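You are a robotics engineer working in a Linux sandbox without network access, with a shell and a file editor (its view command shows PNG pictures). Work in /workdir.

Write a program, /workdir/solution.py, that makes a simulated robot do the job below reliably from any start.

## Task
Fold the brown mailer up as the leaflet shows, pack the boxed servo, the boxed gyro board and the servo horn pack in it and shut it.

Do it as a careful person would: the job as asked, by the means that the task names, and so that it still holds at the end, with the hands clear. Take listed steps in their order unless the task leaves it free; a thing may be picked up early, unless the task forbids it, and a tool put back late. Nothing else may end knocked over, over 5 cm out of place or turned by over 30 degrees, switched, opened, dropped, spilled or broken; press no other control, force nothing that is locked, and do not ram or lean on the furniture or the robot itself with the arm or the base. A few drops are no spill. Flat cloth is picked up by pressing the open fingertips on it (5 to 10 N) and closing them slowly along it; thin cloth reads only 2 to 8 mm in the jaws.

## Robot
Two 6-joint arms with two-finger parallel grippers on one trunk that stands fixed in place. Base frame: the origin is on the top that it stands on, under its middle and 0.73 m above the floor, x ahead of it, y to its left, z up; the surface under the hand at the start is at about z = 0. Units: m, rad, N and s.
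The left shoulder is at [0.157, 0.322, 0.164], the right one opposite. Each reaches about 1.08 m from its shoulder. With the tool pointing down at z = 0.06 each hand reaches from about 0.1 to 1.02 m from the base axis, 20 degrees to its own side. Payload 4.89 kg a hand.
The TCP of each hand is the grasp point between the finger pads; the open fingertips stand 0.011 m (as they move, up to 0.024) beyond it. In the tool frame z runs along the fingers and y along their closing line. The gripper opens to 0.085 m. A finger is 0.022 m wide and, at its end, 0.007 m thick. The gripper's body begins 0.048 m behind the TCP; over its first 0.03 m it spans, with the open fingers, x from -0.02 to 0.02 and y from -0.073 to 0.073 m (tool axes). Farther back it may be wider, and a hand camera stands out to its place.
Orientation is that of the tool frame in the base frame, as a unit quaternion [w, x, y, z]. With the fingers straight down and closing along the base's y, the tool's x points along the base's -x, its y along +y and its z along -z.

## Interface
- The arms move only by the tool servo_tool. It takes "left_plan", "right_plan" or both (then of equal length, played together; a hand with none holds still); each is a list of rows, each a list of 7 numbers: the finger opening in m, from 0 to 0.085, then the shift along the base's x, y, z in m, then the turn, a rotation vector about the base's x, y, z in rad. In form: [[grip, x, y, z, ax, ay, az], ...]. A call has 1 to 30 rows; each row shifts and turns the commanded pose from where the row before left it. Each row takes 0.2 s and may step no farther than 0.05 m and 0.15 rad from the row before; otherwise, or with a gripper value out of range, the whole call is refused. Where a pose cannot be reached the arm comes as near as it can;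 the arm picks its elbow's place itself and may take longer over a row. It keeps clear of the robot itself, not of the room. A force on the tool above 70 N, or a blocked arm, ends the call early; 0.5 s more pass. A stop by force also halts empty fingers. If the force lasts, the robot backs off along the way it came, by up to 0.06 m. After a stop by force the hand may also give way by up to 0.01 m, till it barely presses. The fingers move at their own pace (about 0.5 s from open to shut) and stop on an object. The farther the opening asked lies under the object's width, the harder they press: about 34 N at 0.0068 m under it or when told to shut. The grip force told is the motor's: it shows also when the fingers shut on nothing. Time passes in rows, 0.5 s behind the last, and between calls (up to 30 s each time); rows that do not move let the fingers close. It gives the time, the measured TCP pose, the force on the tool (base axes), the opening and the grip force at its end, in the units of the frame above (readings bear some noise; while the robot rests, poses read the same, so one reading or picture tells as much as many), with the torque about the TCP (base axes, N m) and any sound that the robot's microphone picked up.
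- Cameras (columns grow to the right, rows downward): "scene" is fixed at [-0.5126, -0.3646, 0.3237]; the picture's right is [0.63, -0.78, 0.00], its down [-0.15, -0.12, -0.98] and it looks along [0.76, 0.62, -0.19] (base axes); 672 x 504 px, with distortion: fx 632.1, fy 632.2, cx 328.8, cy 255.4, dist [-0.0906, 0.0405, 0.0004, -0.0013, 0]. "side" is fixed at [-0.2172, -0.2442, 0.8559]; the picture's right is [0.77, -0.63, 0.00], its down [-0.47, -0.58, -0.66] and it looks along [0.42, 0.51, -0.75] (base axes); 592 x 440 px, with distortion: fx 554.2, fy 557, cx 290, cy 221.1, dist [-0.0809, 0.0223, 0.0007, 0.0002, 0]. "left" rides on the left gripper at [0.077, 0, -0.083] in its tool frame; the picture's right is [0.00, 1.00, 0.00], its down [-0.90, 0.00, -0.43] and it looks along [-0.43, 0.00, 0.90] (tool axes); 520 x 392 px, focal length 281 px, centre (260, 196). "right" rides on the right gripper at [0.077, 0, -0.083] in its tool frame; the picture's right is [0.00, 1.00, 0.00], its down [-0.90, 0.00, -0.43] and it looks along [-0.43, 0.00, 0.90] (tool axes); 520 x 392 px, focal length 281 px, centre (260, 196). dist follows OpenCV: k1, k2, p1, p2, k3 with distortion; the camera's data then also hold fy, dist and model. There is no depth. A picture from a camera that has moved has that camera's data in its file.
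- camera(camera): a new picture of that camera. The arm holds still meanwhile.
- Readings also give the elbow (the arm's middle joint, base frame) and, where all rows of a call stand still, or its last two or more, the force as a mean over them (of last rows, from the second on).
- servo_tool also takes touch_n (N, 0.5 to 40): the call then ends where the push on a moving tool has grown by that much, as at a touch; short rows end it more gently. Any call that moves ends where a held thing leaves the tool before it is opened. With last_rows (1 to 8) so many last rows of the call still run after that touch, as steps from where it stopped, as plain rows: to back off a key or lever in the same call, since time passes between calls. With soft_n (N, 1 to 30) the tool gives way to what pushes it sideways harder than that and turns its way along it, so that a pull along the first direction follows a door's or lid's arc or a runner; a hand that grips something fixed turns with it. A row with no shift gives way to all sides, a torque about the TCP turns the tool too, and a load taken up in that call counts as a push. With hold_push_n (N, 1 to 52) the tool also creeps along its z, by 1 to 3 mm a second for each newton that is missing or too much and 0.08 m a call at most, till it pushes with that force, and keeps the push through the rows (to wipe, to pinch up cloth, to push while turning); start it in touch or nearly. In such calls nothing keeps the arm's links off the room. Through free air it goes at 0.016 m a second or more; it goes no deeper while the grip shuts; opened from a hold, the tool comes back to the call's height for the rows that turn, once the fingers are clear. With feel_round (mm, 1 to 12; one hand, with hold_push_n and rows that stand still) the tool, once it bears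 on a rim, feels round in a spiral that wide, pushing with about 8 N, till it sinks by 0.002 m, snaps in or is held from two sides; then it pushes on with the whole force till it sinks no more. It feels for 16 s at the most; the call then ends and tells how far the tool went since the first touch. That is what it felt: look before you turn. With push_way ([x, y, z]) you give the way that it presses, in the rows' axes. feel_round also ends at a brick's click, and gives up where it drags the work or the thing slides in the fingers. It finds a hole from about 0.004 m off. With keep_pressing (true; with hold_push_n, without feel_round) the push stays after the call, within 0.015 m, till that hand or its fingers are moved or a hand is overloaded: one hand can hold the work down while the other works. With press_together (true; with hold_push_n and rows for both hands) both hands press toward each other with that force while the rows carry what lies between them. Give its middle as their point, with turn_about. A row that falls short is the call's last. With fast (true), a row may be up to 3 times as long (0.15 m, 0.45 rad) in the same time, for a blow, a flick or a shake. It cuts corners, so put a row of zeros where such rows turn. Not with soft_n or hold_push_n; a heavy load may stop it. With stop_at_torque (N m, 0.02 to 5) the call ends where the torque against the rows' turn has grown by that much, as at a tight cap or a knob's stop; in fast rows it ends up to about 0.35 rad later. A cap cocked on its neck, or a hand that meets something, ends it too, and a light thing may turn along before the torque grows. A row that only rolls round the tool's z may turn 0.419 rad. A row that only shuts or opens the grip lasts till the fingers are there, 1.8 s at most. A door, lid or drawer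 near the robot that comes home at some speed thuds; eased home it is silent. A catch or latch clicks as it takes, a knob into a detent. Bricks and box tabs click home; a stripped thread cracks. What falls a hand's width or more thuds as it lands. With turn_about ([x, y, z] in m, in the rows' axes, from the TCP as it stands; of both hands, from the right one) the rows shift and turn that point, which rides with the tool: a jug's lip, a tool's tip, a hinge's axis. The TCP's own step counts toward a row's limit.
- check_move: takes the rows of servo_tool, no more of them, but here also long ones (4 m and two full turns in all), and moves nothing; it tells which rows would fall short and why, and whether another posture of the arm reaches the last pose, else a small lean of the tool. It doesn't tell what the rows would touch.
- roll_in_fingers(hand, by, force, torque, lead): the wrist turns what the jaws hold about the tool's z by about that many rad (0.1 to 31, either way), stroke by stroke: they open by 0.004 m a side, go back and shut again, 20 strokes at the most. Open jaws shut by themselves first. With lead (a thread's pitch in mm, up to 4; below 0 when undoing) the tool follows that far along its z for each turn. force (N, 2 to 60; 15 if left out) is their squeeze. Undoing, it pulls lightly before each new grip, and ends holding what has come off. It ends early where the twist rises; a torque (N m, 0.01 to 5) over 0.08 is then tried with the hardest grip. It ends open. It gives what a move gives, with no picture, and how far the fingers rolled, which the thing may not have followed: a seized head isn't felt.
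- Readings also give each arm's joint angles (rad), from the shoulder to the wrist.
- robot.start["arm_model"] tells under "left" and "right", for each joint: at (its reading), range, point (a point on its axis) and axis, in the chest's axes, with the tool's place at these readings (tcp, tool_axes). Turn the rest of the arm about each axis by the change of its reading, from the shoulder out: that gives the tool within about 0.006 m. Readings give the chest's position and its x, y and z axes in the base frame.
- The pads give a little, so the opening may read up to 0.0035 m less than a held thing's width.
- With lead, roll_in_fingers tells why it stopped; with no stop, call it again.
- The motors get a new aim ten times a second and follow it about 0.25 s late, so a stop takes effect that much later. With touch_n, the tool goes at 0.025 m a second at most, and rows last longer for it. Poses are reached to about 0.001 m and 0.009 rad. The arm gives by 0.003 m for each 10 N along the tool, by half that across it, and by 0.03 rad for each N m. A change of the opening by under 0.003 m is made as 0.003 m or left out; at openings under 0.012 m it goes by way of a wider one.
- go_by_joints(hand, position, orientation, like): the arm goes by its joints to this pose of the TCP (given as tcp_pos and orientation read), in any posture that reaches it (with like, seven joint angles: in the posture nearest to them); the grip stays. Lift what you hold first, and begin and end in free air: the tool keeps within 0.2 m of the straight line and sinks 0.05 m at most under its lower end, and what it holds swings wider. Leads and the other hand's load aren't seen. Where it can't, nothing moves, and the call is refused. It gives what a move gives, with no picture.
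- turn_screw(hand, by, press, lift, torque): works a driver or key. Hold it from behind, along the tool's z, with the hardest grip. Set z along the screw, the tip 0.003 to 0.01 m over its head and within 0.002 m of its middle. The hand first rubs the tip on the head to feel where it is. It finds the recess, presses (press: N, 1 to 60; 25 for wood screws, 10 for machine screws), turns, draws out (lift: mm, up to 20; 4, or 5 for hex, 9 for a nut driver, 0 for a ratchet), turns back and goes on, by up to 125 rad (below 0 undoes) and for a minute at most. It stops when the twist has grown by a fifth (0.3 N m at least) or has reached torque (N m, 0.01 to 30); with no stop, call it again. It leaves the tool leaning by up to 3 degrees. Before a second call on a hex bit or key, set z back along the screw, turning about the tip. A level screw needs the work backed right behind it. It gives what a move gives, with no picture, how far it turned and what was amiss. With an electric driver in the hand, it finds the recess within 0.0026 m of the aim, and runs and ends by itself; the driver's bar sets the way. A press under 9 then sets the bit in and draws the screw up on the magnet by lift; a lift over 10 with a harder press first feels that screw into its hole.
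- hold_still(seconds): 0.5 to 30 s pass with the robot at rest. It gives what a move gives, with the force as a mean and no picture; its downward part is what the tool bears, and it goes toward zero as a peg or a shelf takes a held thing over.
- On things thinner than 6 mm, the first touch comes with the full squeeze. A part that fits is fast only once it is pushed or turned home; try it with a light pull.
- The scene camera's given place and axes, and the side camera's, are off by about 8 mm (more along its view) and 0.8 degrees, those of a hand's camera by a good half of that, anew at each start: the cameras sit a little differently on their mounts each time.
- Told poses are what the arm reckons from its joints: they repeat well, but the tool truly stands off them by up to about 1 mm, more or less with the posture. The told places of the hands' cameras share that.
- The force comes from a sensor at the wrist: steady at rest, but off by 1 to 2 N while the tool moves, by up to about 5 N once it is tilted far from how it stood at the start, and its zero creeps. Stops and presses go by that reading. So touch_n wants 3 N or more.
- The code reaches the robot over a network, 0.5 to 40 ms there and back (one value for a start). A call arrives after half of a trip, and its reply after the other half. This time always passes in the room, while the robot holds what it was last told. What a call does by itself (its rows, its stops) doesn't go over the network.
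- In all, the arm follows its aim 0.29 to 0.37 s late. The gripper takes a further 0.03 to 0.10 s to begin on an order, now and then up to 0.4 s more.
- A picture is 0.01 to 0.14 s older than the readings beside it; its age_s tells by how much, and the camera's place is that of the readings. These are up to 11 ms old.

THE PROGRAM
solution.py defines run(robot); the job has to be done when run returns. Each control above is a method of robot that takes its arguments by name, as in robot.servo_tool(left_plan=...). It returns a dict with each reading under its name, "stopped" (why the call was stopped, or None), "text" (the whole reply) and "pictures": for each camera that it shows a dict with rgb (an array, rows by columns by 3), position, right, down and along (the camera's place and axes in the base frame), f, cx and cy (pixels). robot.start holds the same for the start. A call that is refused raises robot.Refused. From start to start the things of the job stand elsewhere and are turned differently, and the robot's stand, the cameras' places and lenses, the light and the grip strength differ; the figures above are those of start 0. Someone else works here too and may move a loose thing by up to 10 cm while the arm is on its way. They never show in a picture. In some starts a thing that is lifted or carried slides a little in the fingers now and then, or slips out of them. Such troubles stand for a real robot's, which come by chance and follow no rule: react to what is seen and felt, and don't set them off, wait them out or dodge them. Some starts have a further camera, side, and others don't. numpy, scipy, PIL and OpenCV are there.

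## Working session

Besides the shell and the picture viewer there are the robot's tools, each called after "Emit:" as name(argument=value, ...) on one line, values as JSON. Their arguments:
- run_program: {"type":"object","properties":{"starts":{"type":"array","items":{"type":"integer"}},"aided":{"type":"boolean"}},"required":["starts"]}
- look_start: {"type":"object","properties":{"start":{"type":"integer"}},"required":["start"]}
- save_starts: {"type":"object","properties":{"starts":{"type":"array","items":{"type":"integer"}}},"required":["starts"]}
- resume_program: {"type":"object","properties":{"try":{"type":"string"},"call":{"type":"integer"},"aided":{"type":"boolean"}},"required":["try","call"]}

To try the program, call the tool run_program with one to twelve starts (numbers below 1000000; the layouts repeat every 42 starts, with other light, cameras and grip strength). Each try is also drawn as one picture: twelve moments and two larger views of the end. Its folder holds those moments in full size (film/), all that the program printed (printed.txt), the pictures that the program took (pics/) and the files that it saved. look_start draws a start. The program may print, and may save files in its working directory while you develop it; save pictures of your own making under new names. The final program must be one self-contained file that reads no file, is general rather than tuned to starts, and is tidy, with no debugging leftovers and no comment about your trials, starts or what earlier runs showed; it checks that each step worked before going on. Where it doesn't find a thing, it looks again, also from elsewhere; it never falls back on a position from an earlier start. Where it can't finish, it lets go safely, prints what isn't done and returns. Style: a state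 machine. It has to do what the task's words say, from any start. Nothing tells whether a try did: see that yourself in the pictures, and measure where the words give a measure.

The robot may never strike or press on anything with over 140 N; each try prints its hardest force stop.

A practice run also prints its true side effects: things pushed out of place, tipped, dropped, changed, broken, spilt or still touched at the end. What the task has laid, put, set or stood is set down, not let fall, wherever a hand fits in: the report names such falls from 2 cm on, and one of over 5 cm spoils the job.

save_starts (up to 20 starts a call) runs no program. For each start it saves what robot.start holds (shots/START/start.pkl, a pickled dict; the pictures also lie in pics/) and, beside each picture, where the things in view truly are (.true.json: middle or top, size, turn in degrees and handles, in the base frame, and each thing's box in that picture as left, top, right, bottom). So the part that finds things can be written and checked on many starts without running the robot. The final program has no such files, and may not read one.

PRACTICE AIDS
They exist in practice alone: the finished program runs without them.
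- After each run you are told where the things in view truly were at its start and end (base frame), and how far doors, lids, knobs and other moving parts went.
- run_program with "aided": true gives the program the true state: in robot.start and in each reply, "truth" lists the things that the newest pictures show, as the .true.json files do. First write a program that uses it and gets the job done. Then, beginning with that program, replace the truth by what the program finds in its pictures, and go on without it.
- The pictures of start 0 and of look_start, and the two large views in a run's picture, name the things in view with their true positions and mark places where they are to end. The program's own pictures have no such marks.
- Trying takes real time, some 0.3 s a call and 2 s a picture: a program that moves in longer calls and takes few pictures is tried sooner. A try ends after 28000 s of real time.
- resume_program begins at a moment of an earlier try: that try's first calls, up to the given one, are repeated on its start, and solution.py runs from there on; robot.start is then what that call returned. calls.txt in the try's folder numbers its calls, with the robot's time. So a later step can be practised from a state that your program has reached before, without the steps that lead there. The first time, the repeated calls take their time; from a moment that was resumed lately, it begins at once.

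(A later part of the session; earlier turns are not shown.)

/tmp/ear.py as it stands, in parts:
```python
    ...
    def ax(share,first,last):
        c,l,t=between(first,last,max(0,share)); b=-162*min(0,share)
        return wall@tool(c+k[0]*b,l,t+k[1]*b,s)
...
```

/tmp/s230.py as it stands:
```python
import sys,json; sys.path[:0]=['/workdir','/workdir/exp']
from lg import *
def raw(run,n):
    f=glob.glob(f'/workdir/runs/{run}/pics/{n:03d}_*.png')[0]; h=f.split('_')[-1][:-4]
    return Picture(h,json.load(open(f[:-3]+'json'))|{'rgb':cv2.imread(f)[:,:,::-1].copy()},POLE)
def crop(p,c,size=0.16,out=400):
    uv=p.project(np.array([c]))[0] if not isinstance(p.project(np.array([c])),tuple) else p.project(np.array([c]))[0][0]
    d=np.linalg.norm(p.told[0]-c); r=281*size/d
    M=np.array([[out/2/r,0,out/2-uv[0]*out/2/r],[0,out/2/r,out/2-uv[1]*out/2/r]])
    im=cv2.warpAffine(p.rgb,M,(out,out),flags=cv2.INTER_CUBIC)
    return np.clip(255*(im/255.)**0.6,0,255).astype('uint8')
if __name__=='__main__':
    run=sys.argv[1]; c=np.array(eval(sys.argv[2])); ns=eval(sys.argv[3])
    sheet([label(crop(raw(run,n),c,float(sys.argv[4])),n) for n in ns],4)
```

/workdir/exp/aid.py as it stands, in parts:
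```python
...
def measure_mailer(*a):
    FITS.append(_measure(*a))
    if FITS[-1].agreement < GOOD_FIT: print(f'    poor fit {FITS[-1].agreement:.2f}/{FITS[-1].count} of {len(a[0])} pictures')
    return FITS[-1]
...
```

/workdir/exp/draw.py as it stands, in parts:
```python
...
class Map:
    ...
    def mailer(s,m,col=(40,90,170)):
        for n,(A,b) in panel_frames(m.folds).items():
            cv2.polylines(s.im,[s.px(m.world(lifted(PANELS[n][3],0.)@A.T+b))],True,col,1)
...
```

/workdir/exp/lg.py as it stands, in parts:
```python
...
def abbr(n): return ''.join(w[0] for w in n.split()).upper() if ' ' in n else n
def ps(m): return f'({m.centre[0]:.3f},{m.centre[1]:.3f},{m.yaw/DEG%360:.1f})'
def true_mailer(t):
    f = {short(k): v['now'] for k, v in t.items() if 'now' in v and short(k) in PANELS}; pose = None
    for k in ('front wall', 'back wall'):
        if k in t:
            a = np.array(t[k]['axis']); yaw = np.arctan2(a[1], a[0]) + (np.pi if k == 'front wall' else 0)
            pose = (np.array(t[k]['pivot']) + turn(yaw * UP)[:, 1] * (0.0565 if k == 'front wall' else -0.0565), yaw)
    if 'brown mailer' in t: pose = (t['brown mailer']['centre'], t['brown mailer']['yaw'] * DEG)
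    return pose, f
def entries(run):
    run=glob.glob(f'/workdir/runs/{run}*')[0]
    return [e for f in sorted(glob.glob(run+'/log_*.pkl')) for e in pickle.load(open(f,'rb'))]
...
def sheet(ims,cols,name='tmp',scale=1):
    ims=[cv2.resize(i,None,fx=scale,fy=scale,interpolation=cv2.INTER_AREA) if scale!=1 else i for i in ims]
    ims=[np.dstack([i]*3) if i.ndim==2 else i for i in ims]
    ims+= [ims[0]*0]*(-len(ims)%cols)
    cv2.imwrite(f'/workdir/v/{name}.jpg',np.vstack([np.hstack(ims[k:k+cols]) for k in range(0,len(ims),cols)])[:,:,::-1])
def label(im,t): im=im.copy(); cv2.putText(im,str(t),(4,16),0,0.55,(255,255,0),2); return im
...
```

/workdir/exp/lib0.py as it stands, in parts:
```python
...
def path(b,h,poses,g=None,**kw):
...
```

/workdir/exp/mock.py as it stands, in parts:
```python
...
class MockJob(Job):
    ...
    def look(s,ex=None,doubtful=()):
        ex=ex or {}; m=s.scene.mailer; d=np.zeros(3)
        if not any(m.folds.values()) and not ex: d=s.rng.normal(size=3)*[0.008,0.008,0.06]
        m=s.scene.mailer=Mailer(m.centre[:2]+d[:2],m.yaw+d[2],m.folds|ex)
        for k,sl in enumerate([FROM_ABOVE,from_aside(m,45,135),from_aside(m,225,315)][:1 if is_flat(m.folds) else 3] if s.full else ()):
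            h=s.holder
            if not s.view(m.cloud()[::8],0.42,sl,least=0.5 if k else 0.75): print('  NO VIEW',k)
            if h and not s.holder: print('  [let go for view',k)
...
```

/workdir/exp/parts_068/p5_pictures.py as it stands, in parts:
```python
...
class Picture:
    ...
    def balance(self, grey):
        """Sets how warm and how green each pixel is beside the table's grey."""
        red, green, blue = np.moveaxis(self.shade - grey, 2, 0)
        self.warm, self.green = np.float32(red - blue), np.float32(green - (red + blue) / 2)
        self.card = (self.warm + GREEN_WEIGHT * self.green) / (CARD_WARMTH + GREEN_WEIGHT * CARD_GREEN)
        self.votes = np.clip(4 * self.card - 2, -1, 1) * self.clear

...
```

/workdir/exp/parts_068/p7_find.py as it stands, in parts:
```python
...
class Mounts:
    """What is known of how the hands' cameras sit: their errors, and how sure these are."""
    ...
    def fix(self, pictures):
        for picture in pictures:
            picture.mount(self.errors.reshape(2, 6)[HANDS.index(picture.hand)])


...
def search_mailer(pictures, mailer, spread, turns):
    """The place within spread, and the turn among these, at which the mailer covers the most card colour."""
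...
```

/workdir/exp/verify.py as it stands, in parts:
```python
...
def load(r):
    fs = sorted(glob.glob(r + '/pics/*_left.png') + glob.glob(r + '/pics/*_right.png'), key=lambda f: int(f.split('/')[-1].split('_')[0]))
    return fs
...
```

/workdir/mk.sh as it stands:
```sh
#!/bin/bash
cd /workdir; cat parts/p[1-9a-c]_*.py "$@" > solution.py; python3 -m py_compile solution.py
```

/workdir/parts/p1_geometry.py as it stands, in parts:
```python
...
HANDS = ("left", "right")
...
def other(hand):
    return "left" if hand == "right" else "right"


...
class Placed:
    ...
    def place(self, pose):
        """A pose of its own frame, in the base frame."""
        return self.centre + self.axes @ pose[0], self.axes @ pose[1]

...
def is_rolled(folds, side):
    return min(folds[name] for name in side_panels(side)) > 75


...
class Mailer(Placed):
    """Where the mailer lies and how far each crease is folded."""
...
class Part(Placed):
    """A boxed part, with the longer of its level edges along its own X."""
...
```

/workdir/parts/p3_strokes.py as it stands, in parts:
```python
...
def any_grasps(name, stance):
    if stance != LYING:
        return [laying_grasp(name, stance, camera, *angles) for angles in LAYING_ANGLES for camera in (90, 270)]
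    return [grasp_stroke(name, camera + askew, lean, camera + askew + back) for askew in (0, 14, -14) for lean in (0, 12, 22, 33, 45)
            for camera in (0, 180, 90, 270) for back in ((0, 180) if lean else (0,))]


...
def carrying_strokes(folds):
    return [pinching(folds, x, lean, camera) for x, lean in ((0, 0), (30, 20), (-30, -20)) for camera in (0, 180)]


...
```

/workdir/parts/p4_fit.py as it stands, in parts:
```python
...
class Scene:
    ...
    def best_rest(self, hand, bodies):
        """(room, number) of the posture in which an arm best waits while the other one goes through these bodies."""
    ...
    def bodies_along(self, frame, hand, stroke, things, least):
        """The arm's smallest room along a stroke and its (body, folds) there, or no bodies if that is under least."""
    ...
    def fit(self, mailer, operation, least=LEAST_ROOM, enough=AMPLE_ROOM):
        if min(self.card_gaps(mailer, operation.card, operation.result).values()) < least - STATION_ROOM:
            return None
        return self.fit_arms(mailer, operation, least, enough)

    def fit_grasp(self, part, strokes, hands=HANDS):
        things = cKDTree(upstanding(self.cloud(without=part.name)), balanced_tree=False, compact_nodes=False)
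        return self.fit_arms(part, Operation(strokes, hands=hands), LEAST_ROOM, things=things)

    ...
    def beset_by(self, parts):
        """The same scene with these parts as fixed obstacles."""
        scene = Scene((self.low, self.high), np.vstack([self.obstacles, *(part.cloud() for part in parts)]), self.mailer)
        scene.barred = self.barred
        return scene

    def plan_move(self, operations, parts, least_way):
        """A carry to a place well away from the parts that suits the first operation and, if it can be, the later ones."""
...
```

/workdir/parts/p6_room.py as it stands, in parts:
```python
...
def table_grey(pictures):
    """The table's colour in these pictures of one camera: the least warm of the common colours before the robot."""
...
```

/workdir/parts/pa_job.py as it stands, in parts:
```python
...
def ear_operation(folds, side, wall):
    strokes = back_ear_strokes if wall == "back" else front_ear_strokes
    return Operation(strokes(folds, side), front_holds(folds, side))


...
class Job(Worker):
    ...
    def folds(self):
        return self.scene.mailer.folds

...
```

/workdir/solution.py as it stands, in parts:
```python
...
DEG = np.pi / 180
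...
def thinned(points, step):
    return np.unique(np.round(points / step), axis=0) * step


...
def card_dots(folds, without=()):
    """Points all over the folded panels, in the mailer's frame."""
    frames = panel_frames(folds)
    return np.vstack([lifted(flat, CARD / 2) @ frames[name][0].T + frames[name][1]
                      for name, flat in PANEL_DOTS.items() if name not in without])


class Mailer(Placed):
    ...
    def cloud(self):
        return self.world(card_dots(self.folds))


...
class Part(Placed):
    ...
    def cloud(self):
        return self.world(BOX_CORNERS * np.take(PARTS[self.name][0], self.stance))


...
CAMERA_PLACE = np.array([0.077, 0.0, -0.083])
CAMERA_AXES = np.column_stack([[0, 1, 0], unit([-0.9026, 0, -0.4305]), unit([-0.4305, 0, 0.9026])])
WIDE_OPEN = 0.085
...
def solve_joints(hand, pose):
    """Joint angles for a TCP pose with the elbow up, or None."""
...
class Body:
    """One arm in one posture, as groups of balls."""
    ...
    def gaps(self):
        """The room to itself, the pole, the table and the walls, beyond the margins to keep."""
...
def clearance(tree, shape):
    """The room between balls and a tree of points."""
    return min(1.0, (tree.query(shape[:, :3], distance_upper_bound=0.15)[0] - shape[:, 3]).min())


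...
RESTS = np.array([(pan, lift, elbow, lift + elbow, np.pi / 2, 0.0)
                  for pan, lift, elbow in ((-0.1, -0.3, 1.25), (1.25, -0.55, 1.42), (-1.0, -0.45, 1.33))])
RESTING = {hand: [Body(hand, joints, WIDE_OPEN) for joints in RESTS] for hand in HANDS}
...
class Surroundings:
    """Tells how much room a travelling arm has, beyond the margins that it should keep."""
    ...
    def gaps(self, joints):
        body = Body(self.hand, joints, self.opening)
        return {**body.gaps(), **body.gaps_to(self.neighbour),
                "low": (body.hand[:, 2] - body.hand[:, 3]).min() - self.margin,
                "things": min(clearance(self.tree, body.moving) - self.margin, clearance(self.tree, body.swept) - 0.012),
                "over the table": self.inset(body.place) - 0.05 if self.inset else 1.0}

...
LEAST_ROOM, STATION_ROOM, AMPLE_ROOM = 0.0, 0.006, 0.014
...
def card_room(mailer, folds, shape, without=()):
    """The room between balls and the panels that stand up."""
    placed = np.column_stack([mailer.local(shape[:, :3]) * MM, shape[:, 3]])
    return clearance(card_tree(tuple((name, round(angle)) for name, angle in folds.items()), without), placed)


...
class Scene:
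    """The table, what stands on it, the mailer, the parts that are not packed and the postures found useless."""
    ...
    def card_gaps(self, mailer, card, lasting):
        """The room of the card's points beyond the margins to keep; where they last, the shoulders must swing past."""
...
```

View /workdir/v/tmp.jpg

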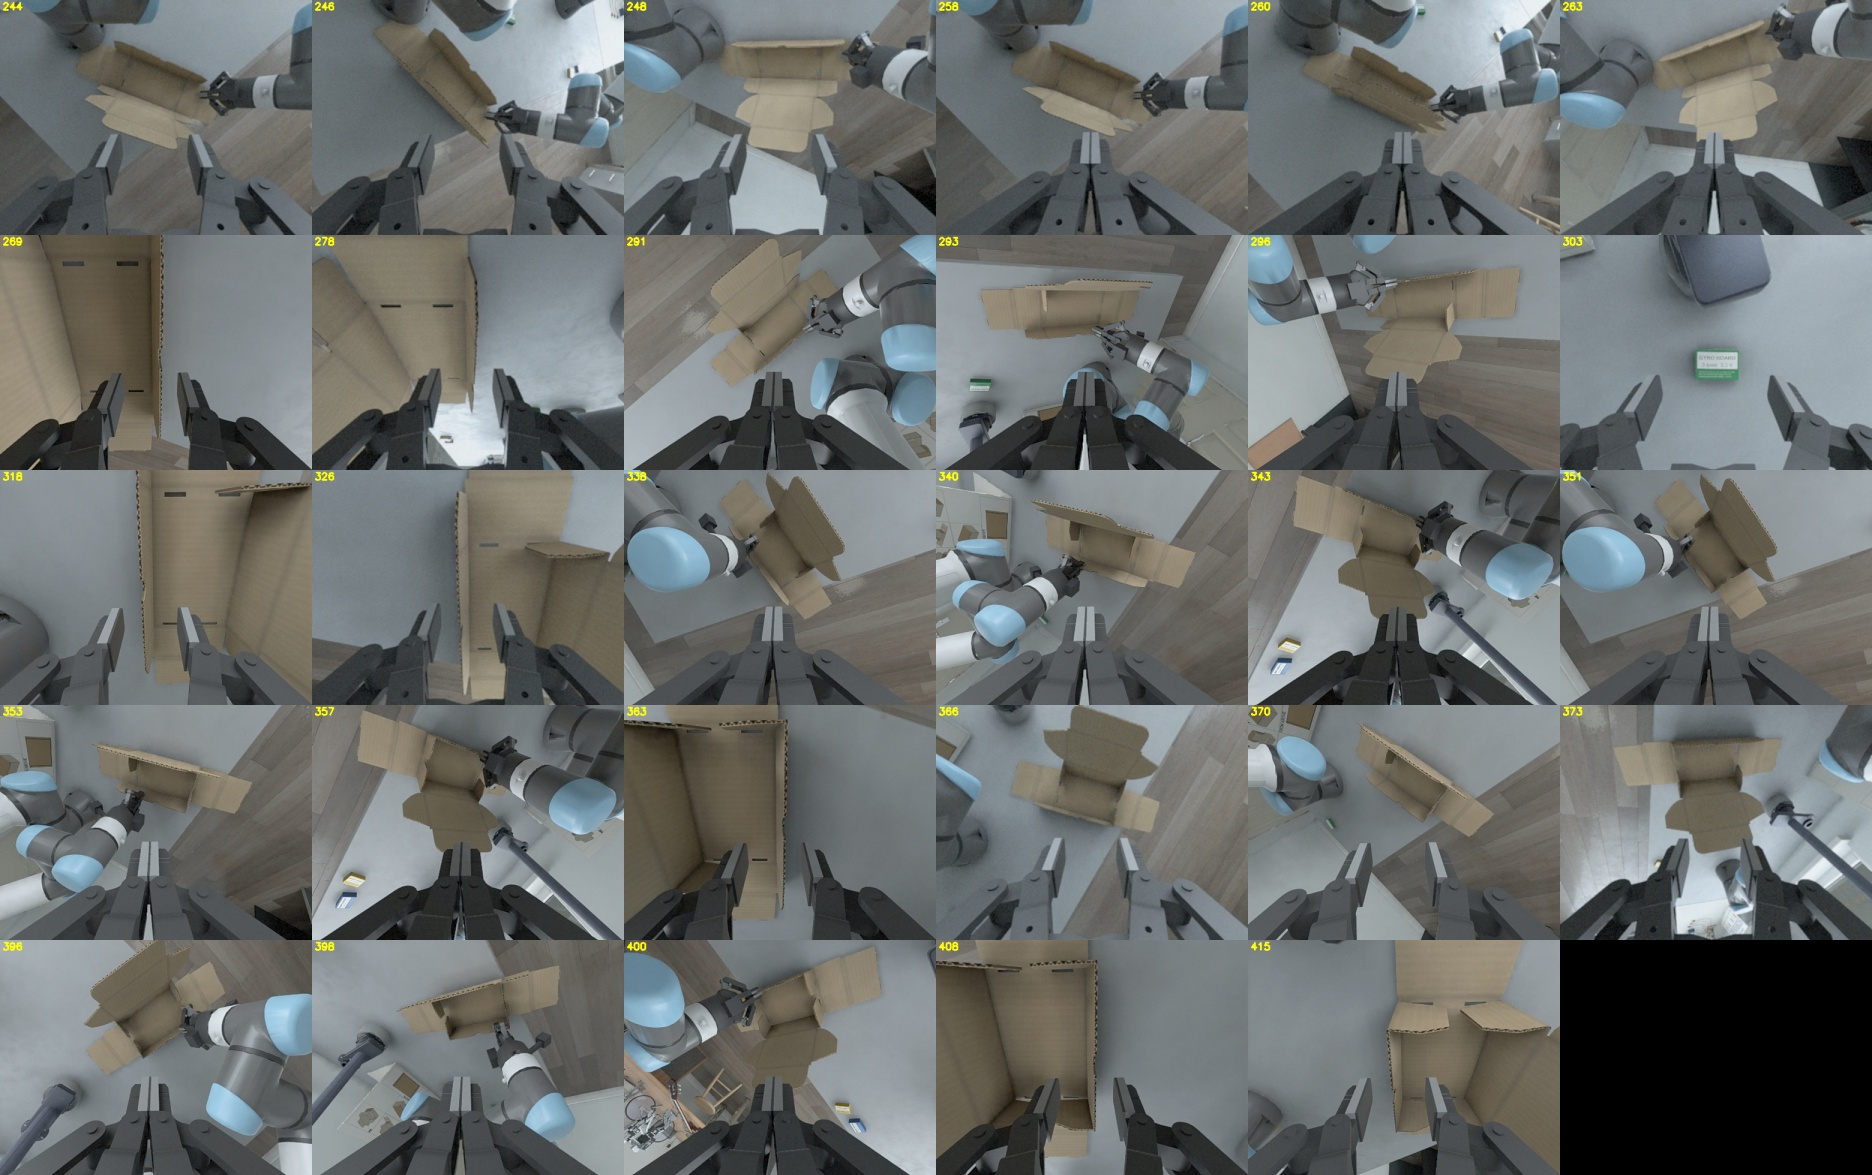

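```bash
cd /workdir && cat > /tmp/m230c.py <<'EOF'
import sys,json; sys.path[:0]=['/workdir','/workdir/exp','/tmp']
from s230 import *
run='073_start230'
fs=sorted((int(x.split('/')[-1].split('_')[0]),x.split('_')[-1][:-5]) for x in glob.glob(f'runs/{run}/pics/*t.json'))
greys={h:table_grey([raw(run,n) for n,hh in fs if hh==h and 0<n<51]) for h in HANDS}
def pic(n):
    p=raw(run,n); p.balance(greys[p.hand]); return p
M=Mounts()
f0={'front':84,'back':80}
S=[((244,246,248),{}),((258,260,263),{'back':88,'left back ear':-20,'right back ear':-20}),((291,293,296),{'front':90,'left back ear':92}),((338,340,343),{'right back ear':92}),((351,353,357),{'right front ear':92}),((366,370,373),{'front':83}),((396,398,400),{'front':90,'left front ear':92})]
ns,_=S[int(sys.argv[1])]
for _,d in S[:int(sys.argv[1])+1]: f0|=d
P=[pic(n) for n in ns]; M.fix(P)
z=P[0].told; c=z[0]+z[1][:,2]*(z[0][2]-0.08)/-z[1][2,2]
g=search_mailer(P,Mailer(c[:2],0,f0),0.12,range(0,360,10))
f=measure_mailer(P,[g],M,[]); f=measure_mailer(P,[f.mailer],f.mounts,['back','lid','flap','left back ear','right back ear'])
print(ns[0],ps(f.mailer),round(f.agreement,2),' '.join(f'{abbr(k)}={v:.1f}' for k,v in sorted(f.mailer.folds.items()) if abs(v)>2),flush=True)
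EOF
nproc; for k in 0 1 2 3 4 5 6; do OMP_NUM_THREADS=1 timeout 100 python3 /tmp/m230c.py $k & done; wait
cat > /tmp/bk.py <<'EOF'
import sys; sys.path[:0]=['/workdir','/workdir/exp']
from lg import *
for run in sorted(glob.glob('runs/069_*')+glob.glob('runs/067_*')+glob.glob('runs/066_*'))[-12:]:
    out=[];last=None
    for e in entries(run[5:]):
        _,f=true_mailer(e['truth']); st=e['state'] if isinstance(e['state'],str) else ' '.join(e['state'])
        if 'back' in f and any(w in st for w in ('back','ear','lift','roll')):
            item=f"{''.join(w[0] for w in st.replace('_',' ').split())}:{f['back']:.0f}"
            if item!=last: out.append(item)
            last=item
    print(run[5:],' '.join(out))
EOF
timeout 100 python3 /tmp/bk.py
```

```text
2
258 (0.321,-0.359,208.9) 0.76 back=86.6 front=84.0 LBE=-14.1 lid=-10.4 RBE=-9.4
244 (0.323,-0.359,209.6) 0.8 back=72.0 front=84.0
351 (0.321,-0.120,15.0) 0.84 back=74.8 flap=-2.5 front=90.0 LBE=93.0 lid=-4.0 RBE=92.8 RFE=92.0
396 (0.360,-0.081,345.5) 0.82 back=74.6 front=90.0 LBE=92.3 LFE=92.0 lid=-5.8 RBE=92.7 RFE=92.0
291 (0.360,-0.317,270.4) 0.83 back=76.2 front=90.0 LBE=92.6 lid=-8.1 RBE=-10.1
366 (0.323,-0.119,194.7) 0.69 back=111.7 front=83.0 LBE=92.0 lid=9.9 RBE=91.9 RFE=92.0
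338 (0.321,-0.120,15.0) 0.79 back=75.3 flap=-2.7 front=90.0 LBE=94.6 lid=-6.7 RBE=92.7
066_start142 rb:0 rb:-0 rb:44 rb:70 pb:70 pb:66 pb:89 ferb:89 ferb:85 ferb:78 ferb:79 ferf:80 felb:80 felb:78 felb:79 felf:79 felf:80 lsr:80 lsr:78 lsr:79 rbr:88 rbr:87 rbr:85 rsr:85 rsr:88 lsl:88 rsl:89
066_start143 rb:0 rb:-0 rb:43 rb:69 pb:69 pb:65 pb:89 ferb:89 ferb:84 ferb:80 ferf:80 felb:80 felb:79 felb:80 felf:80 lsr:80 rbr:87 rbr:86 rbr:84 rbr:87 rbr:86 rbr:84 rbr:87 rbr:86 rbr:84 rsr:88 lsl:88 rsl:89
066_start147 s:-0 rb:0 rb:-0 rb:44 rb:70 pb:70 pb:67 pb:90 felb:89 felb:80 felf:80 ferb:80 ferb:79 ferb:77 ferb:78 ferb:79 ferf:80 lsl:80 rbl:88 rbl:86 rsl:88 lsr:88 rsr:88 rsr:89
066_start155 s:-0 rb:0 rb:44 rb:43 rb:70 pb:70 pb:88 ferb:88 ferb:81 ferb:78 ferf:78 felb:78 felb:77 felb:75 felb:76 felf:77 felf:78 lsr:78 rbr:88 rsr:88 lsl:88 rsl:89
066_start161 s:-0 rb:0 rb:44 rb:70 pb:70 pb:90 felb:90 felb:79 felb:80 felf:80 ferb:80 ferb:79 ferb:78 ferb:80 ferf:81 lsr:81 lsr:80 rbr:89 rbr:88 rsr:88 lsl:88 rsl:89
067_start142 
069_start186 rb:0 rb:44 rb:70 pb:70 pb:88 felb:88 felb:84 felb:78 felf:79 ferb:79 ferb:78 ferb:72 ferf:72 lsl:72 lsl:74 lsl:75 lsl:76 rbl:87 rbl:86 rbl:85 rsl:88 lsr:88 rsr:88 rsr:89
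069_start192 
069_start200 rb:0 rb:44 rb:40 rb:70 pb:70 pb:67 pb:88 felb:88 felb:82 felb:80 ferb:80 ferb:77 ferb:78 ferf:78 ferf:77 ferf:78 felf:78 lsr:78 rbr:87 rbr:86 rbr:85 rbr:87 rbr:86 rbr:84 rbr:87 rbr:86 rbr:84 rsr:88 lsl:88 rsl:89
069_start205 rb:0 rb:44 rb:70 pb:88 ferb:88 ferb:82 ferb:80 ferf:80 felb:80 felb:79 felb:77 felf:78 lsl:78 rbl:78 rbl:89 rbl:88 rbl:87 rsl:88 lsr:88 rsr:89
069_start207 rb:0 rb:-0 rb:45 rb:44 rb:70 pb:70 pb:66 pb:89 ferb:89 ferb:84 ferb:79 ferf:79 felb:79 felb:77 felf:77 lsr:77 lsr:78 rbr:87 rbr:86 rbr:87 rbr:86 rsr:88 lsl:88 rsl:89
069_start208 rb:0 rb:-0 rb:44 rb:40 rb:70 pb:88 ferb:88 ferb:82 ferb:78 ferf:78 felb:78 felb:76 felb:77 felf:78 lsl:78 rbl:88 rsl:88 lsr:88 rsr:89
```

```bash
cd /workdir && for r in runs/0[3-7]*; do c=$(grep -c "^press_back" $r/printed.txt 2>/dev/null); [ "${c:-0}" -gt 1 ] && echo $r $c $(ls $r | grep -c log_); done; grep -h -A3 "^press_back" runs/069_*/printed.txt runs/066_*/printed.txt | cut -c1-260 | head -50
```

```text
runs/068_start202 2 0
```

```bash
cd /workdir && cat > /tmp/t242.py <<'EOF'
import sys,json; sys.path[:0]=['/workdir','/workdir/exp']
from lg import *
import solution as S
d=pickle.load(open(sorted(glob.glob('runs/069_start200/state_*.pkl'))[3],'rb')); b,o,m,parts=d['scene']
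folds={'front':82,'back':79,'left back ear':92,'left front ear':92,'right back ear':-12,'lid':-4}
sc=Scene(b,o,Mailer((0.321,-0.24),135*DEG,folds))
r=lambda d:{k:round(v,3) for k,v in d.items() if v<0.02}
if __name__=='__main__':
    card=thinned(card_dots(sc.mailer.folds),12.0); print(r(sc.card_gaps(sc.mailer,card,card)))
    sp=Surroundings('right',0.085,RESTING['left'][0],sc.cloud())
    for pan in np.arange(-1.6,1.4,0.2):
        print(round(pan,1),[r(sp.gaps(RESTS[0]+[pan+0.1,l,0,l,0,0])).get('things') for l in (-0.5,-0.3,0,0.3,0.6)])
    for f in sorted(glob.glob('runs/073_start242/pics/*right.json'))[-36:]:
        j=json.load(open(f)); ax=np.column_stack([j['right'],j['down'],j['along']])@CAMERA_AXES.T; q=solve_joints('right',(np.array(j['position'])-ax@CAMERA_PLACE,ax))
        print(f[-14:-5],q)
    from job_ops import *
EOF
OMP_NUM_THREADS=1 timeout 100 python3 /tmp/t242.py 2>&1 | head -70
```

```text
{}
-1.6 [-0.015, 0.005, None, None, None]
-1.4 [-0.018, -0.004, 0.011, 0.011, 0.011]
-1.2 [-0.016, -0.008, -0.004, -0.004, -0.004]
-1.0 [-0.013, -0.013, -0.013, -0.013, -0.013]
-0.8 [-0.017, -0.017, -0.017, -0.017, -0.017]
-0.6 [-0.013, -0.013, -0.013, -0.013, -0.013]
-0.4 [0.001, 0.001, 0.001, 0.001, 0.001]
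-0.2 [0.02, 0.02, 0.02, 0.02, 0.02]
-0.0 [None, None, None, None, None]
0.2 [None, None, None, None, None]
0.4 [None, None, None, None, None]
0.6 [None, None, None, None, None]
0.8 [None, None, None, None, None]
1.0 [None, None, None, None, None]
1.2 [None, None, None, None, None]
295_right [ 0.1438 -0.3717  1.6022  1.0166  1.469  -0.2552]
297_right [-0.1519 -0.3183  1.6335  0.9993  1.3859 -2.6235]
300_right [ 1.1649 -0.1526  1.56    1.129   1.9186  1.3104]
328_right [-0.111  -0.2555  1.5312  1.0163  1.4521 -0.165 ]
330_right [-0.6091 -0.3432  1.6826  0.9252  1.3239 -1.4735]
333_right [-0.3206  0.029   1.416   0.9044  1.3216  1.8602]
343_right [-0.1124 -0.2544  1.5364  1.0234  1.4537 -0.1671]
345_right [-0.3982 -0.1535  1.5443  0.9533  1.3764 -1.5967]
348_right [-0.3199  0.0275  1.4214  0.9131  1.3222  1.8515]
355_right [-0.108  -0.2543  1.5378  1.0279  1.4572 -0.157 ]
357_right [-0.3926 -0.1502  1.5391  0.9487  1.3773 -1.5907]
359_right [-0.3265  0.112   1.3708  0.8577  1.3157  1.4867]
362_right [-0.0719 -0.1045  1.43    0.9688  1.4353  0.6294]
364_right [-0.4034 -0.0797  1.5069  0.9131  1.3733 -1.2945]
366_right [-0.326   0.115   1.3689  0.8564  1.318   1.4921]
368_right [-0.0747 -0.1032  1.4268  0.9672  1.4337  0.6263]
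370_right [-0.4078 -0.0771  1.5047  0.9071  1.3698 -1.2967]
372_right [-0.3292  0.1142  1.3709  0.8513  1.3157  1.4877]
375_right [-0.0726 -0.1073  1.432   0.9724  1.435   0.63  ]
377_right [-0.4051 -0.0742  1.5006  0.9048  1.3736 -1.302 ]
379_right [-0.3263  0.1176  1.3655  0.8503  1.3197  1.4948]
381_right [-0.0714 -0.1065  1.4333  0.9727  1.4381  0.6249]
383_right [-0.3926 -0.1486  1.5383  0.9489  1.3793 -1.5958]
385_right [-0.326   0.1154  1.3679  0.8538  1.3179  1.4917]
388_right [-0.07   -0.1036  1.4287  0.9701  1.4389  0.6321]
390_right [-0.4056 -0.0761  1.502   0.9079  1.3758 -1.2956]
392_right [-0.328   0.1121  1.3726  0.8572  1.3163  1.4911]
394_right [-0.0713 -0.1067  1.4307  0.9708  1.4402  0.6311]
396_right [-0.4031 -0.0729  1.5005  0.9072  1.375  -1.2976]
398_right [-0.3277  0.1165  1.3683  0.8512  1.3181  1.4916]
401_right [-0.0702 -0.1059  1.4287  0.9703  1.4371  0.6279]
403_right [-0.3956 -0.1548  1.5437  0.9545  1.3781 -1.5983]
405_right [-0.3297  0.1139  1.3689  0.8519  1.3158  1.4954]
407_right [-0.0738 -0.1068  1.4318  0.97    1.4355  0.6193]
409_right [-0.3963 -0.1538  1.5446  0.9538  1.3753 -1.5916]
411_right [-0.3289  0.1131  1.3701  0.853   1.3169  1.4857]
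Traceback (most recent call last):
  File "/tmp/t242.py", line 16, in <module>
    from job_ops import *
ModuleNotFoundError: No module named 'job_ops'
```

```bash
cd /workdir && cat > /tmp/u242.py <<'EOF'
import sys; sys.path[:0]=['/tmp']
from t242 import *
f=sc.mailer.folds
ops=[ear_operation(f,'right','back'),ear_operation(f|{'right back ear':95},'right','front')]
def q(h,fr,st): return solve_joints(h,fr.place(st.parts['come'][0][0]))
t=time.time(); fit=sc.fit(sc.mailer,ops[0]); print('fit',fit and (fit.room,fit.hand,fit.rest,q(fit.hand,sc.mailer,fit.stroke),q(other(fit.hand),sc.mailer,fit.hold)),round(time.time()-t,1),flush=True)
for st in carrying_strokes(f):
    for h in HANDS:
        room,b=sc.bodies_along(sc.mailer,h,st,sc.things,0)
        print(h,q(h,sc.mailer,st),round(room,3),b and sc.best_rest(other(h),[x for x,_ in b]))
for way in (0,0.07):
    plan=sc.plan_move(ops,[],way)
    print('plan',plan and (plan[0].hand,plan[0].rest,q(plan[0].hand,sc.mailer,plan[0].stroke),ps(plan[1][-1])),round(time.time()-t,1),flush=True)
EOF
OMP_NUM_THREADS=1 timeout 200 python3 /tmp/u242.py 2>&1 | head -70; sed -n 470,506p parts/p3_strokes.py; cat exp/mock.py | head -80
```

```text
fit None 0.3
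left [0.9233 0.5357 1.4475 1.9832 1.5708 0.1379] 0.014 (0.014, 0)
right [ 0.2634 -0.1997  2.3304  2.1308  1.5708  1.0488] 0.011 (0.014, 0)
left None -1.0 []
right [ 0.2634 -0.1997  2.3304  2.1308  1.5708 -2.0928] 0.011 (0.014, 0)
left [0.9605 0.3341 1.9189 2.5972 1.6304 0.1647] 0.014 (0.014, 0)
right [ 0.6576 -0.1357  2.3579  2.2686  1.9169  1.4349] 0.001 (0.014, 0)
left [ 0.9605  0.3341  1.9189  2.5972  1.6304 -2.9769] -1.0 []
right [ 0.6576 -0.1357  2.3579  2.2686  1.9169 -1.7067] 0.001 (0.014, 0)
left [0.8989 0.9001 0.7783 1.3314 1.5321 0.1067] -1.0 []
right [-0.0414 -0.0689  2.2052  1.8747  1.337   0.7131] 0.014 (0.014, 0)
left None -1.0 []
right [-0.0414 -0.0689  2.2052  1.8747  1.337  -2.4285] 0.014 (0.014, 0)
plan ('right', 0, array([ 0.2634, -0.1997,  2.3304,  2.1308,  1.5708,  1.0488]), '(0.440,-0.440,255.0)') 54.3
plan ('right', 0, array([ 0.2634, -0.1997,  2.3304,  2.1308,  1.5708,  1.0488]), '(0.440,-0.440,255.0)') 102.6

def pinching(folds, x, lean, camera):
    """Holds the mailer by its front wall."""
    stroke = Stroke(folds, ("front",))
    axes = tool(camera, lean, 0)
    pose = tip_pose(np.array([x, -WALL_Y, 36]) * MM, axes, CARD * MM)
    stroke.come(pose, 0.04, -70 * axes[:, 2])
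    stroke.add("hold", pose)
    return stroke


def carrying_strokes(folds):
    return [pinching(folds, x, lean, camera) for x, lean in ((0, 0), (30, 20), (-30, -20)) for camera in (0, 180)]


def base_holds(folds):
    return [pressing(folds, (s * x, 35, CARD), ("base",), tool(camera, lean, toward, s), 30)
            for x, camera, lean, toward in ((45, 90, 35, 90), (45, 45, 35, 45), (0, 135, 20, 45)) for s in SIDES.values()]


def side_holds(folds):
    return [pressing(folds, (s * 148, -22, CARD), (side + " outer",), tool(camera, lean, toward, s), 35)
            for camera, lean, toward in ((20, 30, 20), (-20, 30, -20), (50, 30, 50), (320, 42, 50))
            for side, s in SIDES.items()]


def front_holds(folds, side):
    """Holds that leave this side free."""
    s = SIDES[side]
    return [pinching(folds, -s * x, -s * lean, camera)
            for x, lean in ((50, 15), (55, 0), (55, 28)) for camera in (90 + 90 * s, 90 - 90 * s)]


def top_holds(folds):
    """Holds on the top of a finished side wall."""
    return [pressing(folds, (s * 99, y, 65), side_panels(side), tool(0, 20, 0, s), 28, 0.045)
            for y in (-10, 10) for side, s in SIDES.items()]
import os,sys,time,io,contextlib,traceback; sys.path[:0]=['/tmp/mk','/workdir','/workdir/exp']
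import solution as SOL
from pl import *
from common import start
class MockRobot:
    Refused=KeyError
    def __init__(s,i):
        st=start(i); s.start={k:v for k,v in st.items() if k!='pictures'}; a=Arms(s); s.p={h:a.pose(h) for h in HANDS}; s.w={h:0.085 for h in HANDS}; s.t=0; s.calls=0; s.pics=0; s.F={h:0 for h in HANDS}; s.q={}
    def read(s,stopped=None,text=''):
        r={'t':s.t,'stopped':stopped,'text':text}; s.calls+=1
        for h in HANDS:
            q=solve_joints(h,s.p[h]); assert q is not None,('IK',h,s.p[h])
            x,y,z,w=Rotation.from_matrix(s.p[h][1]).as_quat()
            r.update({h+'_tcp_pos':s.p[h][0],h+'_orientation':[w,x,y,z],h+'_opening':s.w[h] or 0.003,h+'_finger_force':10,h+'_wrist_force':[0,0,s.F[h]],h+'_joint angles':np.insert(q,2,0)})
        return r
    def hold_still(s,seconds): s.t+=seconds; return s.read()
    def servo_tool(s,left_plan=None,right_plan=None,touch_n=None,hold_push_n=None,push_way=None,keep_pressing=False):
        h='left' if left_plan else 'right'; plan=left_plan or right_plan; assert 1<=len(plan)<=30; went=0; s.t+=0.5; s.F[h]=30*keep_pressing
        for row in plan:
            assert 0<=row[0]<=0.085 and np.linalg.norm(row[1:4])<=0.05 and np.linalg.norm(row[4:])<=0.15,row
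            s.p[h]=(s.p[h][0]+row[1:4],turn(row[4:])@s.p[h][1]); s.w[h]=row[0]; s.t+=0.2; went+=np.linalg.norm(row[1:4])
            q=solve_joints(h,s.p[h]); assert q is not None,('IK row',h,np.round(s.q.get(h,0),2))
            if h in s.q and np.abs(q-s.q[h]).max()>0.6: print('  JUMP',h,np.round(s.q[h],2),np.round(q,2))
            s.q[h]=q
            if np.linalg.norm(row[1:4])>0.02 and other(h) in s.q:
                B=Body(h,q,row[0]); g=gap(B.whole,Body(other(h),s.q[other(h)],s.w[other(h)]).whole)
                if g<0.003: print('  ARMS',round(g*1000,-1))
            if touch_n and touch_n<20 and went>0.008: return s.read('touch')
        if hold_push_n and push_way[2]==0: s.p[h]=(s.p[h][0]+0.009*np.array(push_way),s.p[h][1])
        return s.read(text='heard: click, click' if row[0]==0.007 else '')
class MockJob(Job):
    def survey(s,slants):
        for hand in HANDS: s.arms.shift(hand,max(0.0,CLEAR_HEIGHT-s.arms.aim[hand][0][2])*UP,0.045)
        for hand in HANDS[::-1] if s.full else ():
            if not s.view_twice(hand,BEHIND_SHOULDERS[hand],0.42,FROM_AROUND): print('  NO VIEW behind',hand)
            for spot in SURVEY[hand]:
                if not s.view_twice(hand,np.array([*spot,0.0])+0.28*PATCH,SURVEY_HEIGHT,slants): print('  NO VIEW',hand,spot)
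        if 'survey' in sys.argv: raise KeyError('surveyed')
        s.scene=scene_of(s.i); o=s.scene.obstacles; near=np.linalg.norm(o[:,:2]-CLAMP,axis=1)<0.075
        if near.any():
            S=Scene((s.scene.low,s.scene.high),o[~near|(o[:,2]>0.07)],s.scene.mailer); S.parts=s.scene.parts; s.scene=S
    def raise_front(s):
        if 'push' in sys.argv: raise KeyError('placed '+ps(s.scene.mailer))
        Job.raise_front(s)
    def glance(s,hand): s.arms.robot.pics+=1
    def note_packed(s,name,pics):
        if name not in s.scene.parts: s.done.add(name)
    def look(s,ex=None,doubtful=()):
        ex=ex or {}; m=s.scene.mailer; d=np.zeros(3)
        if not any(m.folds.values()) and not ex: d=s.rng.normal(size=3)*[0.008,0.008,0.06]
        m=s.scene.mailer=Mailer(m.centre[:2]+d[:2],m.yaw+d[2],m.folds|ex)
        for k,sl in enumerate([FROM_ABOVE,from_aside(m,45,135),from_aside(m,225,315)][:1 if is_flat(m.folds) else 3] if s.full else ()):
            h=s.holder
            if not s.view(m.cloud()[::8],0.42,sl,least=0.5 if k else 0.75): print('  NO VIEW',k)
            if h and not s.holder: print('  [let go for view',k)
    def carry(s,*ops,**k):
        t=time.time(); Job.carry(s,*ops,**k); print(f'  carried {ps(s.scene.mailer)} {time.time()-t:.0f}s')
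    def park(s,name,busy=FAR_AWAY):
        t=time.time(); Job.park(s,name,busy); print(f'  parked {name[-5:]} {ps(s.scene.parts[name])} {time.time()-t:.0f}s')
    def prepare(s,op,*l):
        f=Job.prepare(s,op,*l); print(f'  [{f.hand[0]}{op.strokes.index(f.stroke)} {f.room*1000:.0f} {ps(s.scene.mailer)}]'); return f
_pt=SOL.plan_travel; CUR=[0,0]
def plan_travel(space,a,b):
    t=time.time(); r=_pt(space,a,b)
    if r is None or time.time()-t>5:
        import pickle; CUR[1]+=1; pickle.dump((space.hand,space.opening,space.neighbour.joints,space.neighbour.hand,space.tree.data,space.margin,a,b),open(f'/tmp/travel_{CUR[0]}_{CUR[1]}_{"ok" if r else "no"}.pkl','wb'))
    return r
SOL.plan_travel=plan_travel
def one(a):
    CUR[0]=a[0]
    i,full=a
    R=MockRobot(i); J=MockJob(R); J.i=i; J.full=full; J.rng=np.random.default_rng(i+int(os.environ.get('SEED',0))); t=time.time()
    def take(h): R.pics+=1; return True
    J.eyes.take=take; SOL.best_part=lambda pics,name,scene,near=None: near
    out=io.StringIO()
    with contextlib.redirect_stdout(out):
        try: J.run()
        except Exception: traceback.print_exc(file=out)
    txt=out.getvalue(); open(f'/tmp/mock_{i}.txt','w').write(txt)
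    L=txt.split('\n'); bad=[l.strip() for l in L if l.startswith('  ') and not l.startswith(('  [','  carried','  parked','  File','   '))]
```

```bash
cd /workdir && mkdir -p exp/parts_073 && cp parts/p[1-9a-c]_*.py exp/parts_073/ && cp solution.py exp/solution_073.py && python3 - <<'EOF'
import sys; sys.path.insert(0,'exp'); from ed import sub
sub('2','''JOINT_WEIGHT = np.array([0.7, 0.7, 0.55, 0.3, 0.28, 0.1])
''','''JOINT_WEIGHT = np.array([0.7, 0.7, 0.55, 0.3, 0.28, 0.1])


@lru_cache(maxsize=None)
def outward_swing(hand, pan):
    """The balls that a shoulder's housing passes through as the arm turns outward to this pan."""
    return np.vstack([Body(hand, [angle, *RESTS[0][1:]], WIDE_OPEN).upper[5:10] for angle in np.arange(pan, RESTS[0][0] + 0.01, 0.1)])
''')
sub('4','''        room, bodies = AMPLE_ROOM, []
        for joints, opening, folds in chain:
''','''        swing = outward_swing(hand, min(RESTS[0][0], round(chain[0][0][0], 1)))
        if min(clearance(things, swing), card_room(frame, stroke.folds, swing)) < 0.012 + min(least, 0.0):
            return -1.0, []
        room, bodies = AMPLE_ROOM, []
        for joints, opening, folds in chain:
''')
EOF
./mk.sh; cat > /tmp/m202.py <<'EOF'
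import sys,json; sys.path[:0]=['/workdir','/workdir/exp','/tmp']
from s230 import *
run=sys.argv[1]
fs=sorted((int(x.split('/')[-1].split('_')[0]),x.split('_')[-1][:-5]) for x in glob.glob(f'runs/{run}/pics/*t.json'))
a,b=int(sys.argv[2]),int(sys.argv[3])
ns=[n for n,h in fs if a<n<b]
sheet([label(raw(run,n).rgb,n) for n in ns],8,scale=0.4)
EOF
cat runs/068_start202/printed.txt | head -20 | tr '\n' ';'; python3 /tmp/m202.py 068_start202 100 300; python3 -c "
import pickle; print(pickle.load(open('/tmp/s200.pkl','rb'))[2:])" | cut -c1-100,600-; grep -n "def card_dots" -A12 parts/p1_geometry.py
```

```text
search;place_blank;place_blank;place_blank;raise_front;raise_back;raise_back;press_back;  the mailer is not where it was;recover;press_back;fold_ear right back;fold_ear right front;fold_ear left back;  there is no free way for the right hand;recover;fold_ear left back;  there is no free way for the right hand;recover;shift_mailer;((array([ 0.31790839, -0.32128008,  0.        ]), 2.0952369135283155, {'base': 0.0, 'front': 90.0, ', 'right inner': np.float64(89.9489748370602)}), (array([ 0.36019862, -0.64033511,  0.        ]), 1.6450996834115834))
217:def card_dots(folds, without=()):
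218-    """Points all over the folded panels, in the mailer's frame."""
219-    frames = panel_frames(folds)
220-    return np.vstack([lifted(flat, CARD / 2) @ frames[name][0].T + frames[name][1]
221-                      for name, flat in PANEL_DOTS.items() if name not in without])
222-
223-
224-class Mailer(Placed):
225-    """Where the mailer lies and how far each crease is folded."""
226-
227-    def __init__(self, centre, yaw, folds=None):
228-        super().__init__(centre, yaw)
229-        self.folds = {name: 0.0 for name in PANELS} | dict(folds or {})
```

View /workdir/v/tmp.jpg

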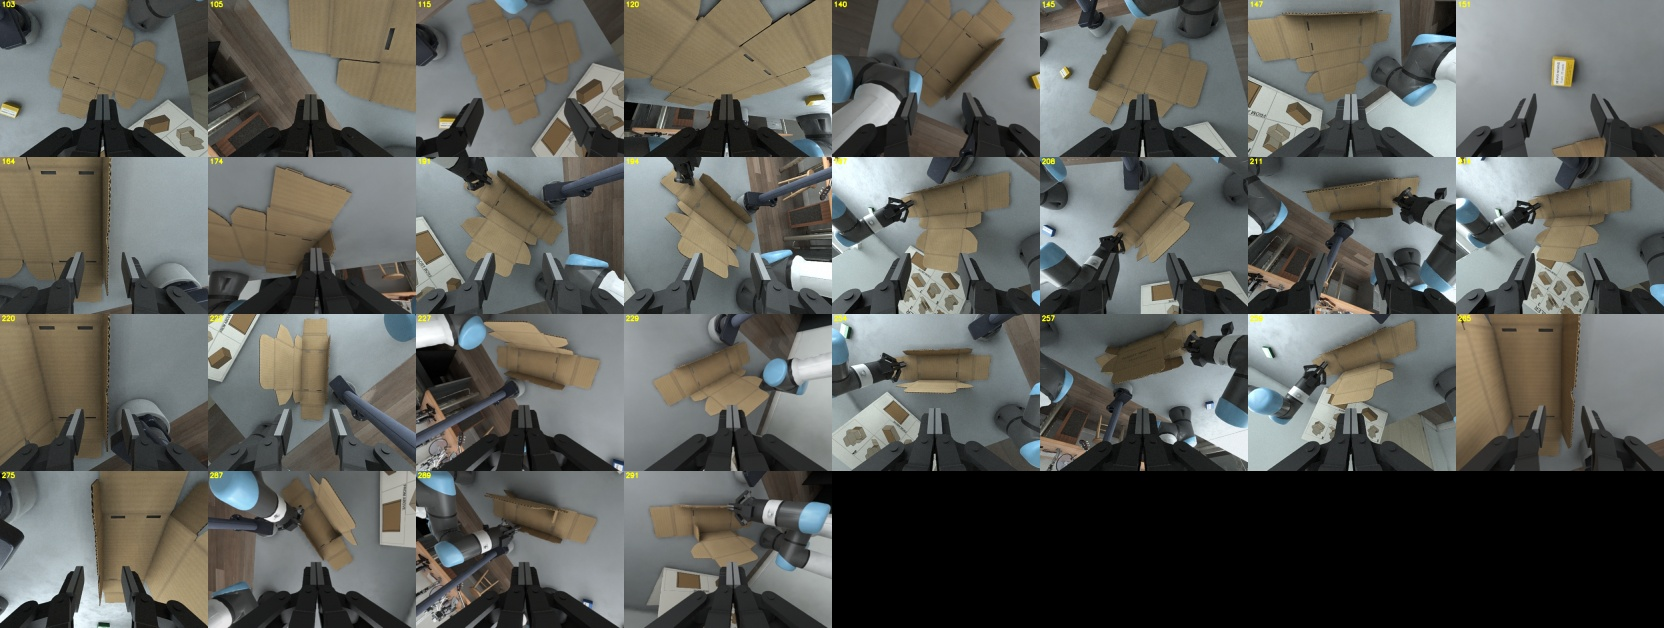

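```bash
cd /workdir && python3 - <<'EOF'
import sys; sys.path.insert(0,'exp'); from ed import sub
sub('a','(86.5, 85, 80)[min(count, 3) - 1]','(88, 86, 80)[min(count, 3) - 1]')
sub('a','''        self.rightings += 1
        self.look({"back": 87.0}, ["back", side + " wing"])
''','''        self.rightings += 1
        if self.rightings < len(UPRIGHT):
            self.look({"back": 87.0}, ["back", side + " wing"])
''')
sub('a','''                upright = folds["back"] > (87, 86, 84.5, 0)[self.rightings] and not is_rolled(folds, side)
''','''                upright = folds["back"] > (*UPRIGHT, 0)[self.rightings] and not is_rolled(folds, side)
''')
sub('a','''STANDING = 72.0
''','''STANDING = 72.0
# The back wall's angle that will do for rolling a side, by the rightings it has had; after the last, it gets no time to sag.
UPRIGHT = (87, 86, 84.5)
''')
EOF
./mk.sh; cat > /tmp/v242.py <<'EOF'
import sys; sys.path[:0]=['/tmp']
from t242 import *
f=sc.mailer.folds
ops=[ear_operation(f,'right','back'),ear_operation(f|{'right back ear':95},'right','front')]
def q(h,fr,st): return solve_joints(h,fr.place(st.parts['come'][0][0]))
t=time.time()
for xy in [(0.36,-0.64),(0.16,-0.64),(0.4,-0.6),(0.28,-0.68),(0.48,-0.6)]:
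    p=Part('servo horn pack',xy,1.645); g=sc.fit_grasp(p,any_grasps(p.name,p.stance)); print(xy,g and (g.hand,q(g.hand,p,g.stroke)),round(time.time()-t,1),flush=True)
p=Part('servo horn pack',(0.36,-0.64),1.645)
plan=sc.beset_by([p]).plan_move(ops,[p],0)
print('plan',plan and (plan[0].hand,plan[0].rest,q(plan[0].hand,sc.mailer,plan[0].stroke),ps(plan[1][-1])),round(time.time()-t,1),flush=True)
EOF
(OMP_NUM_THREADS=1 timeout 250 python3 /tmp/v242.py > /tmp/v242.txt 2>&1 &) ; python3 /tmp/m202.py 073_start242 50 360; sleep 20; cat /tmp/v242.txt; sed -n 80,100p exp/mock.py
```

```text
(0.36, -0.64) None 0.3
(0.16, -0.64) None 0.5
(0.4, -0.6) None 0.8
(0.28, -0.68) None 1.0
(0.48, -0.6) ('right', array([-0.2905,  0.208 ,  2.2604,  2.5879,  2.349 ,  1.4014])) 1.2
    L=txt.split('\n'); bad=[l.strip() for l in L if l.startswith('  ') and not l.startswith(('  [','  carried','  parked','  File','   '))]
    return f"{i} cpu {time.time()-t:.0f} sim {R.t:.0f} calls {R.calls} pics {R.pics} push {txt.count('place_blank')} park {txt.count('parked')} carry {txt.count('carried')} | {L[-2][:120]} {dict(Counter(bad))}"
if __name__=='__main__':
    from multiprocessing import Pool
    full='full' in sys.argv; ids=[int(a) for a in sys.argv[1:] if a.isdigit()] or range(42)
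    for o in Pool(1 if "one" in sys.argv else 2).imap(one,[(i,full) for i in ids]): print(o[:900],flush=True)
```

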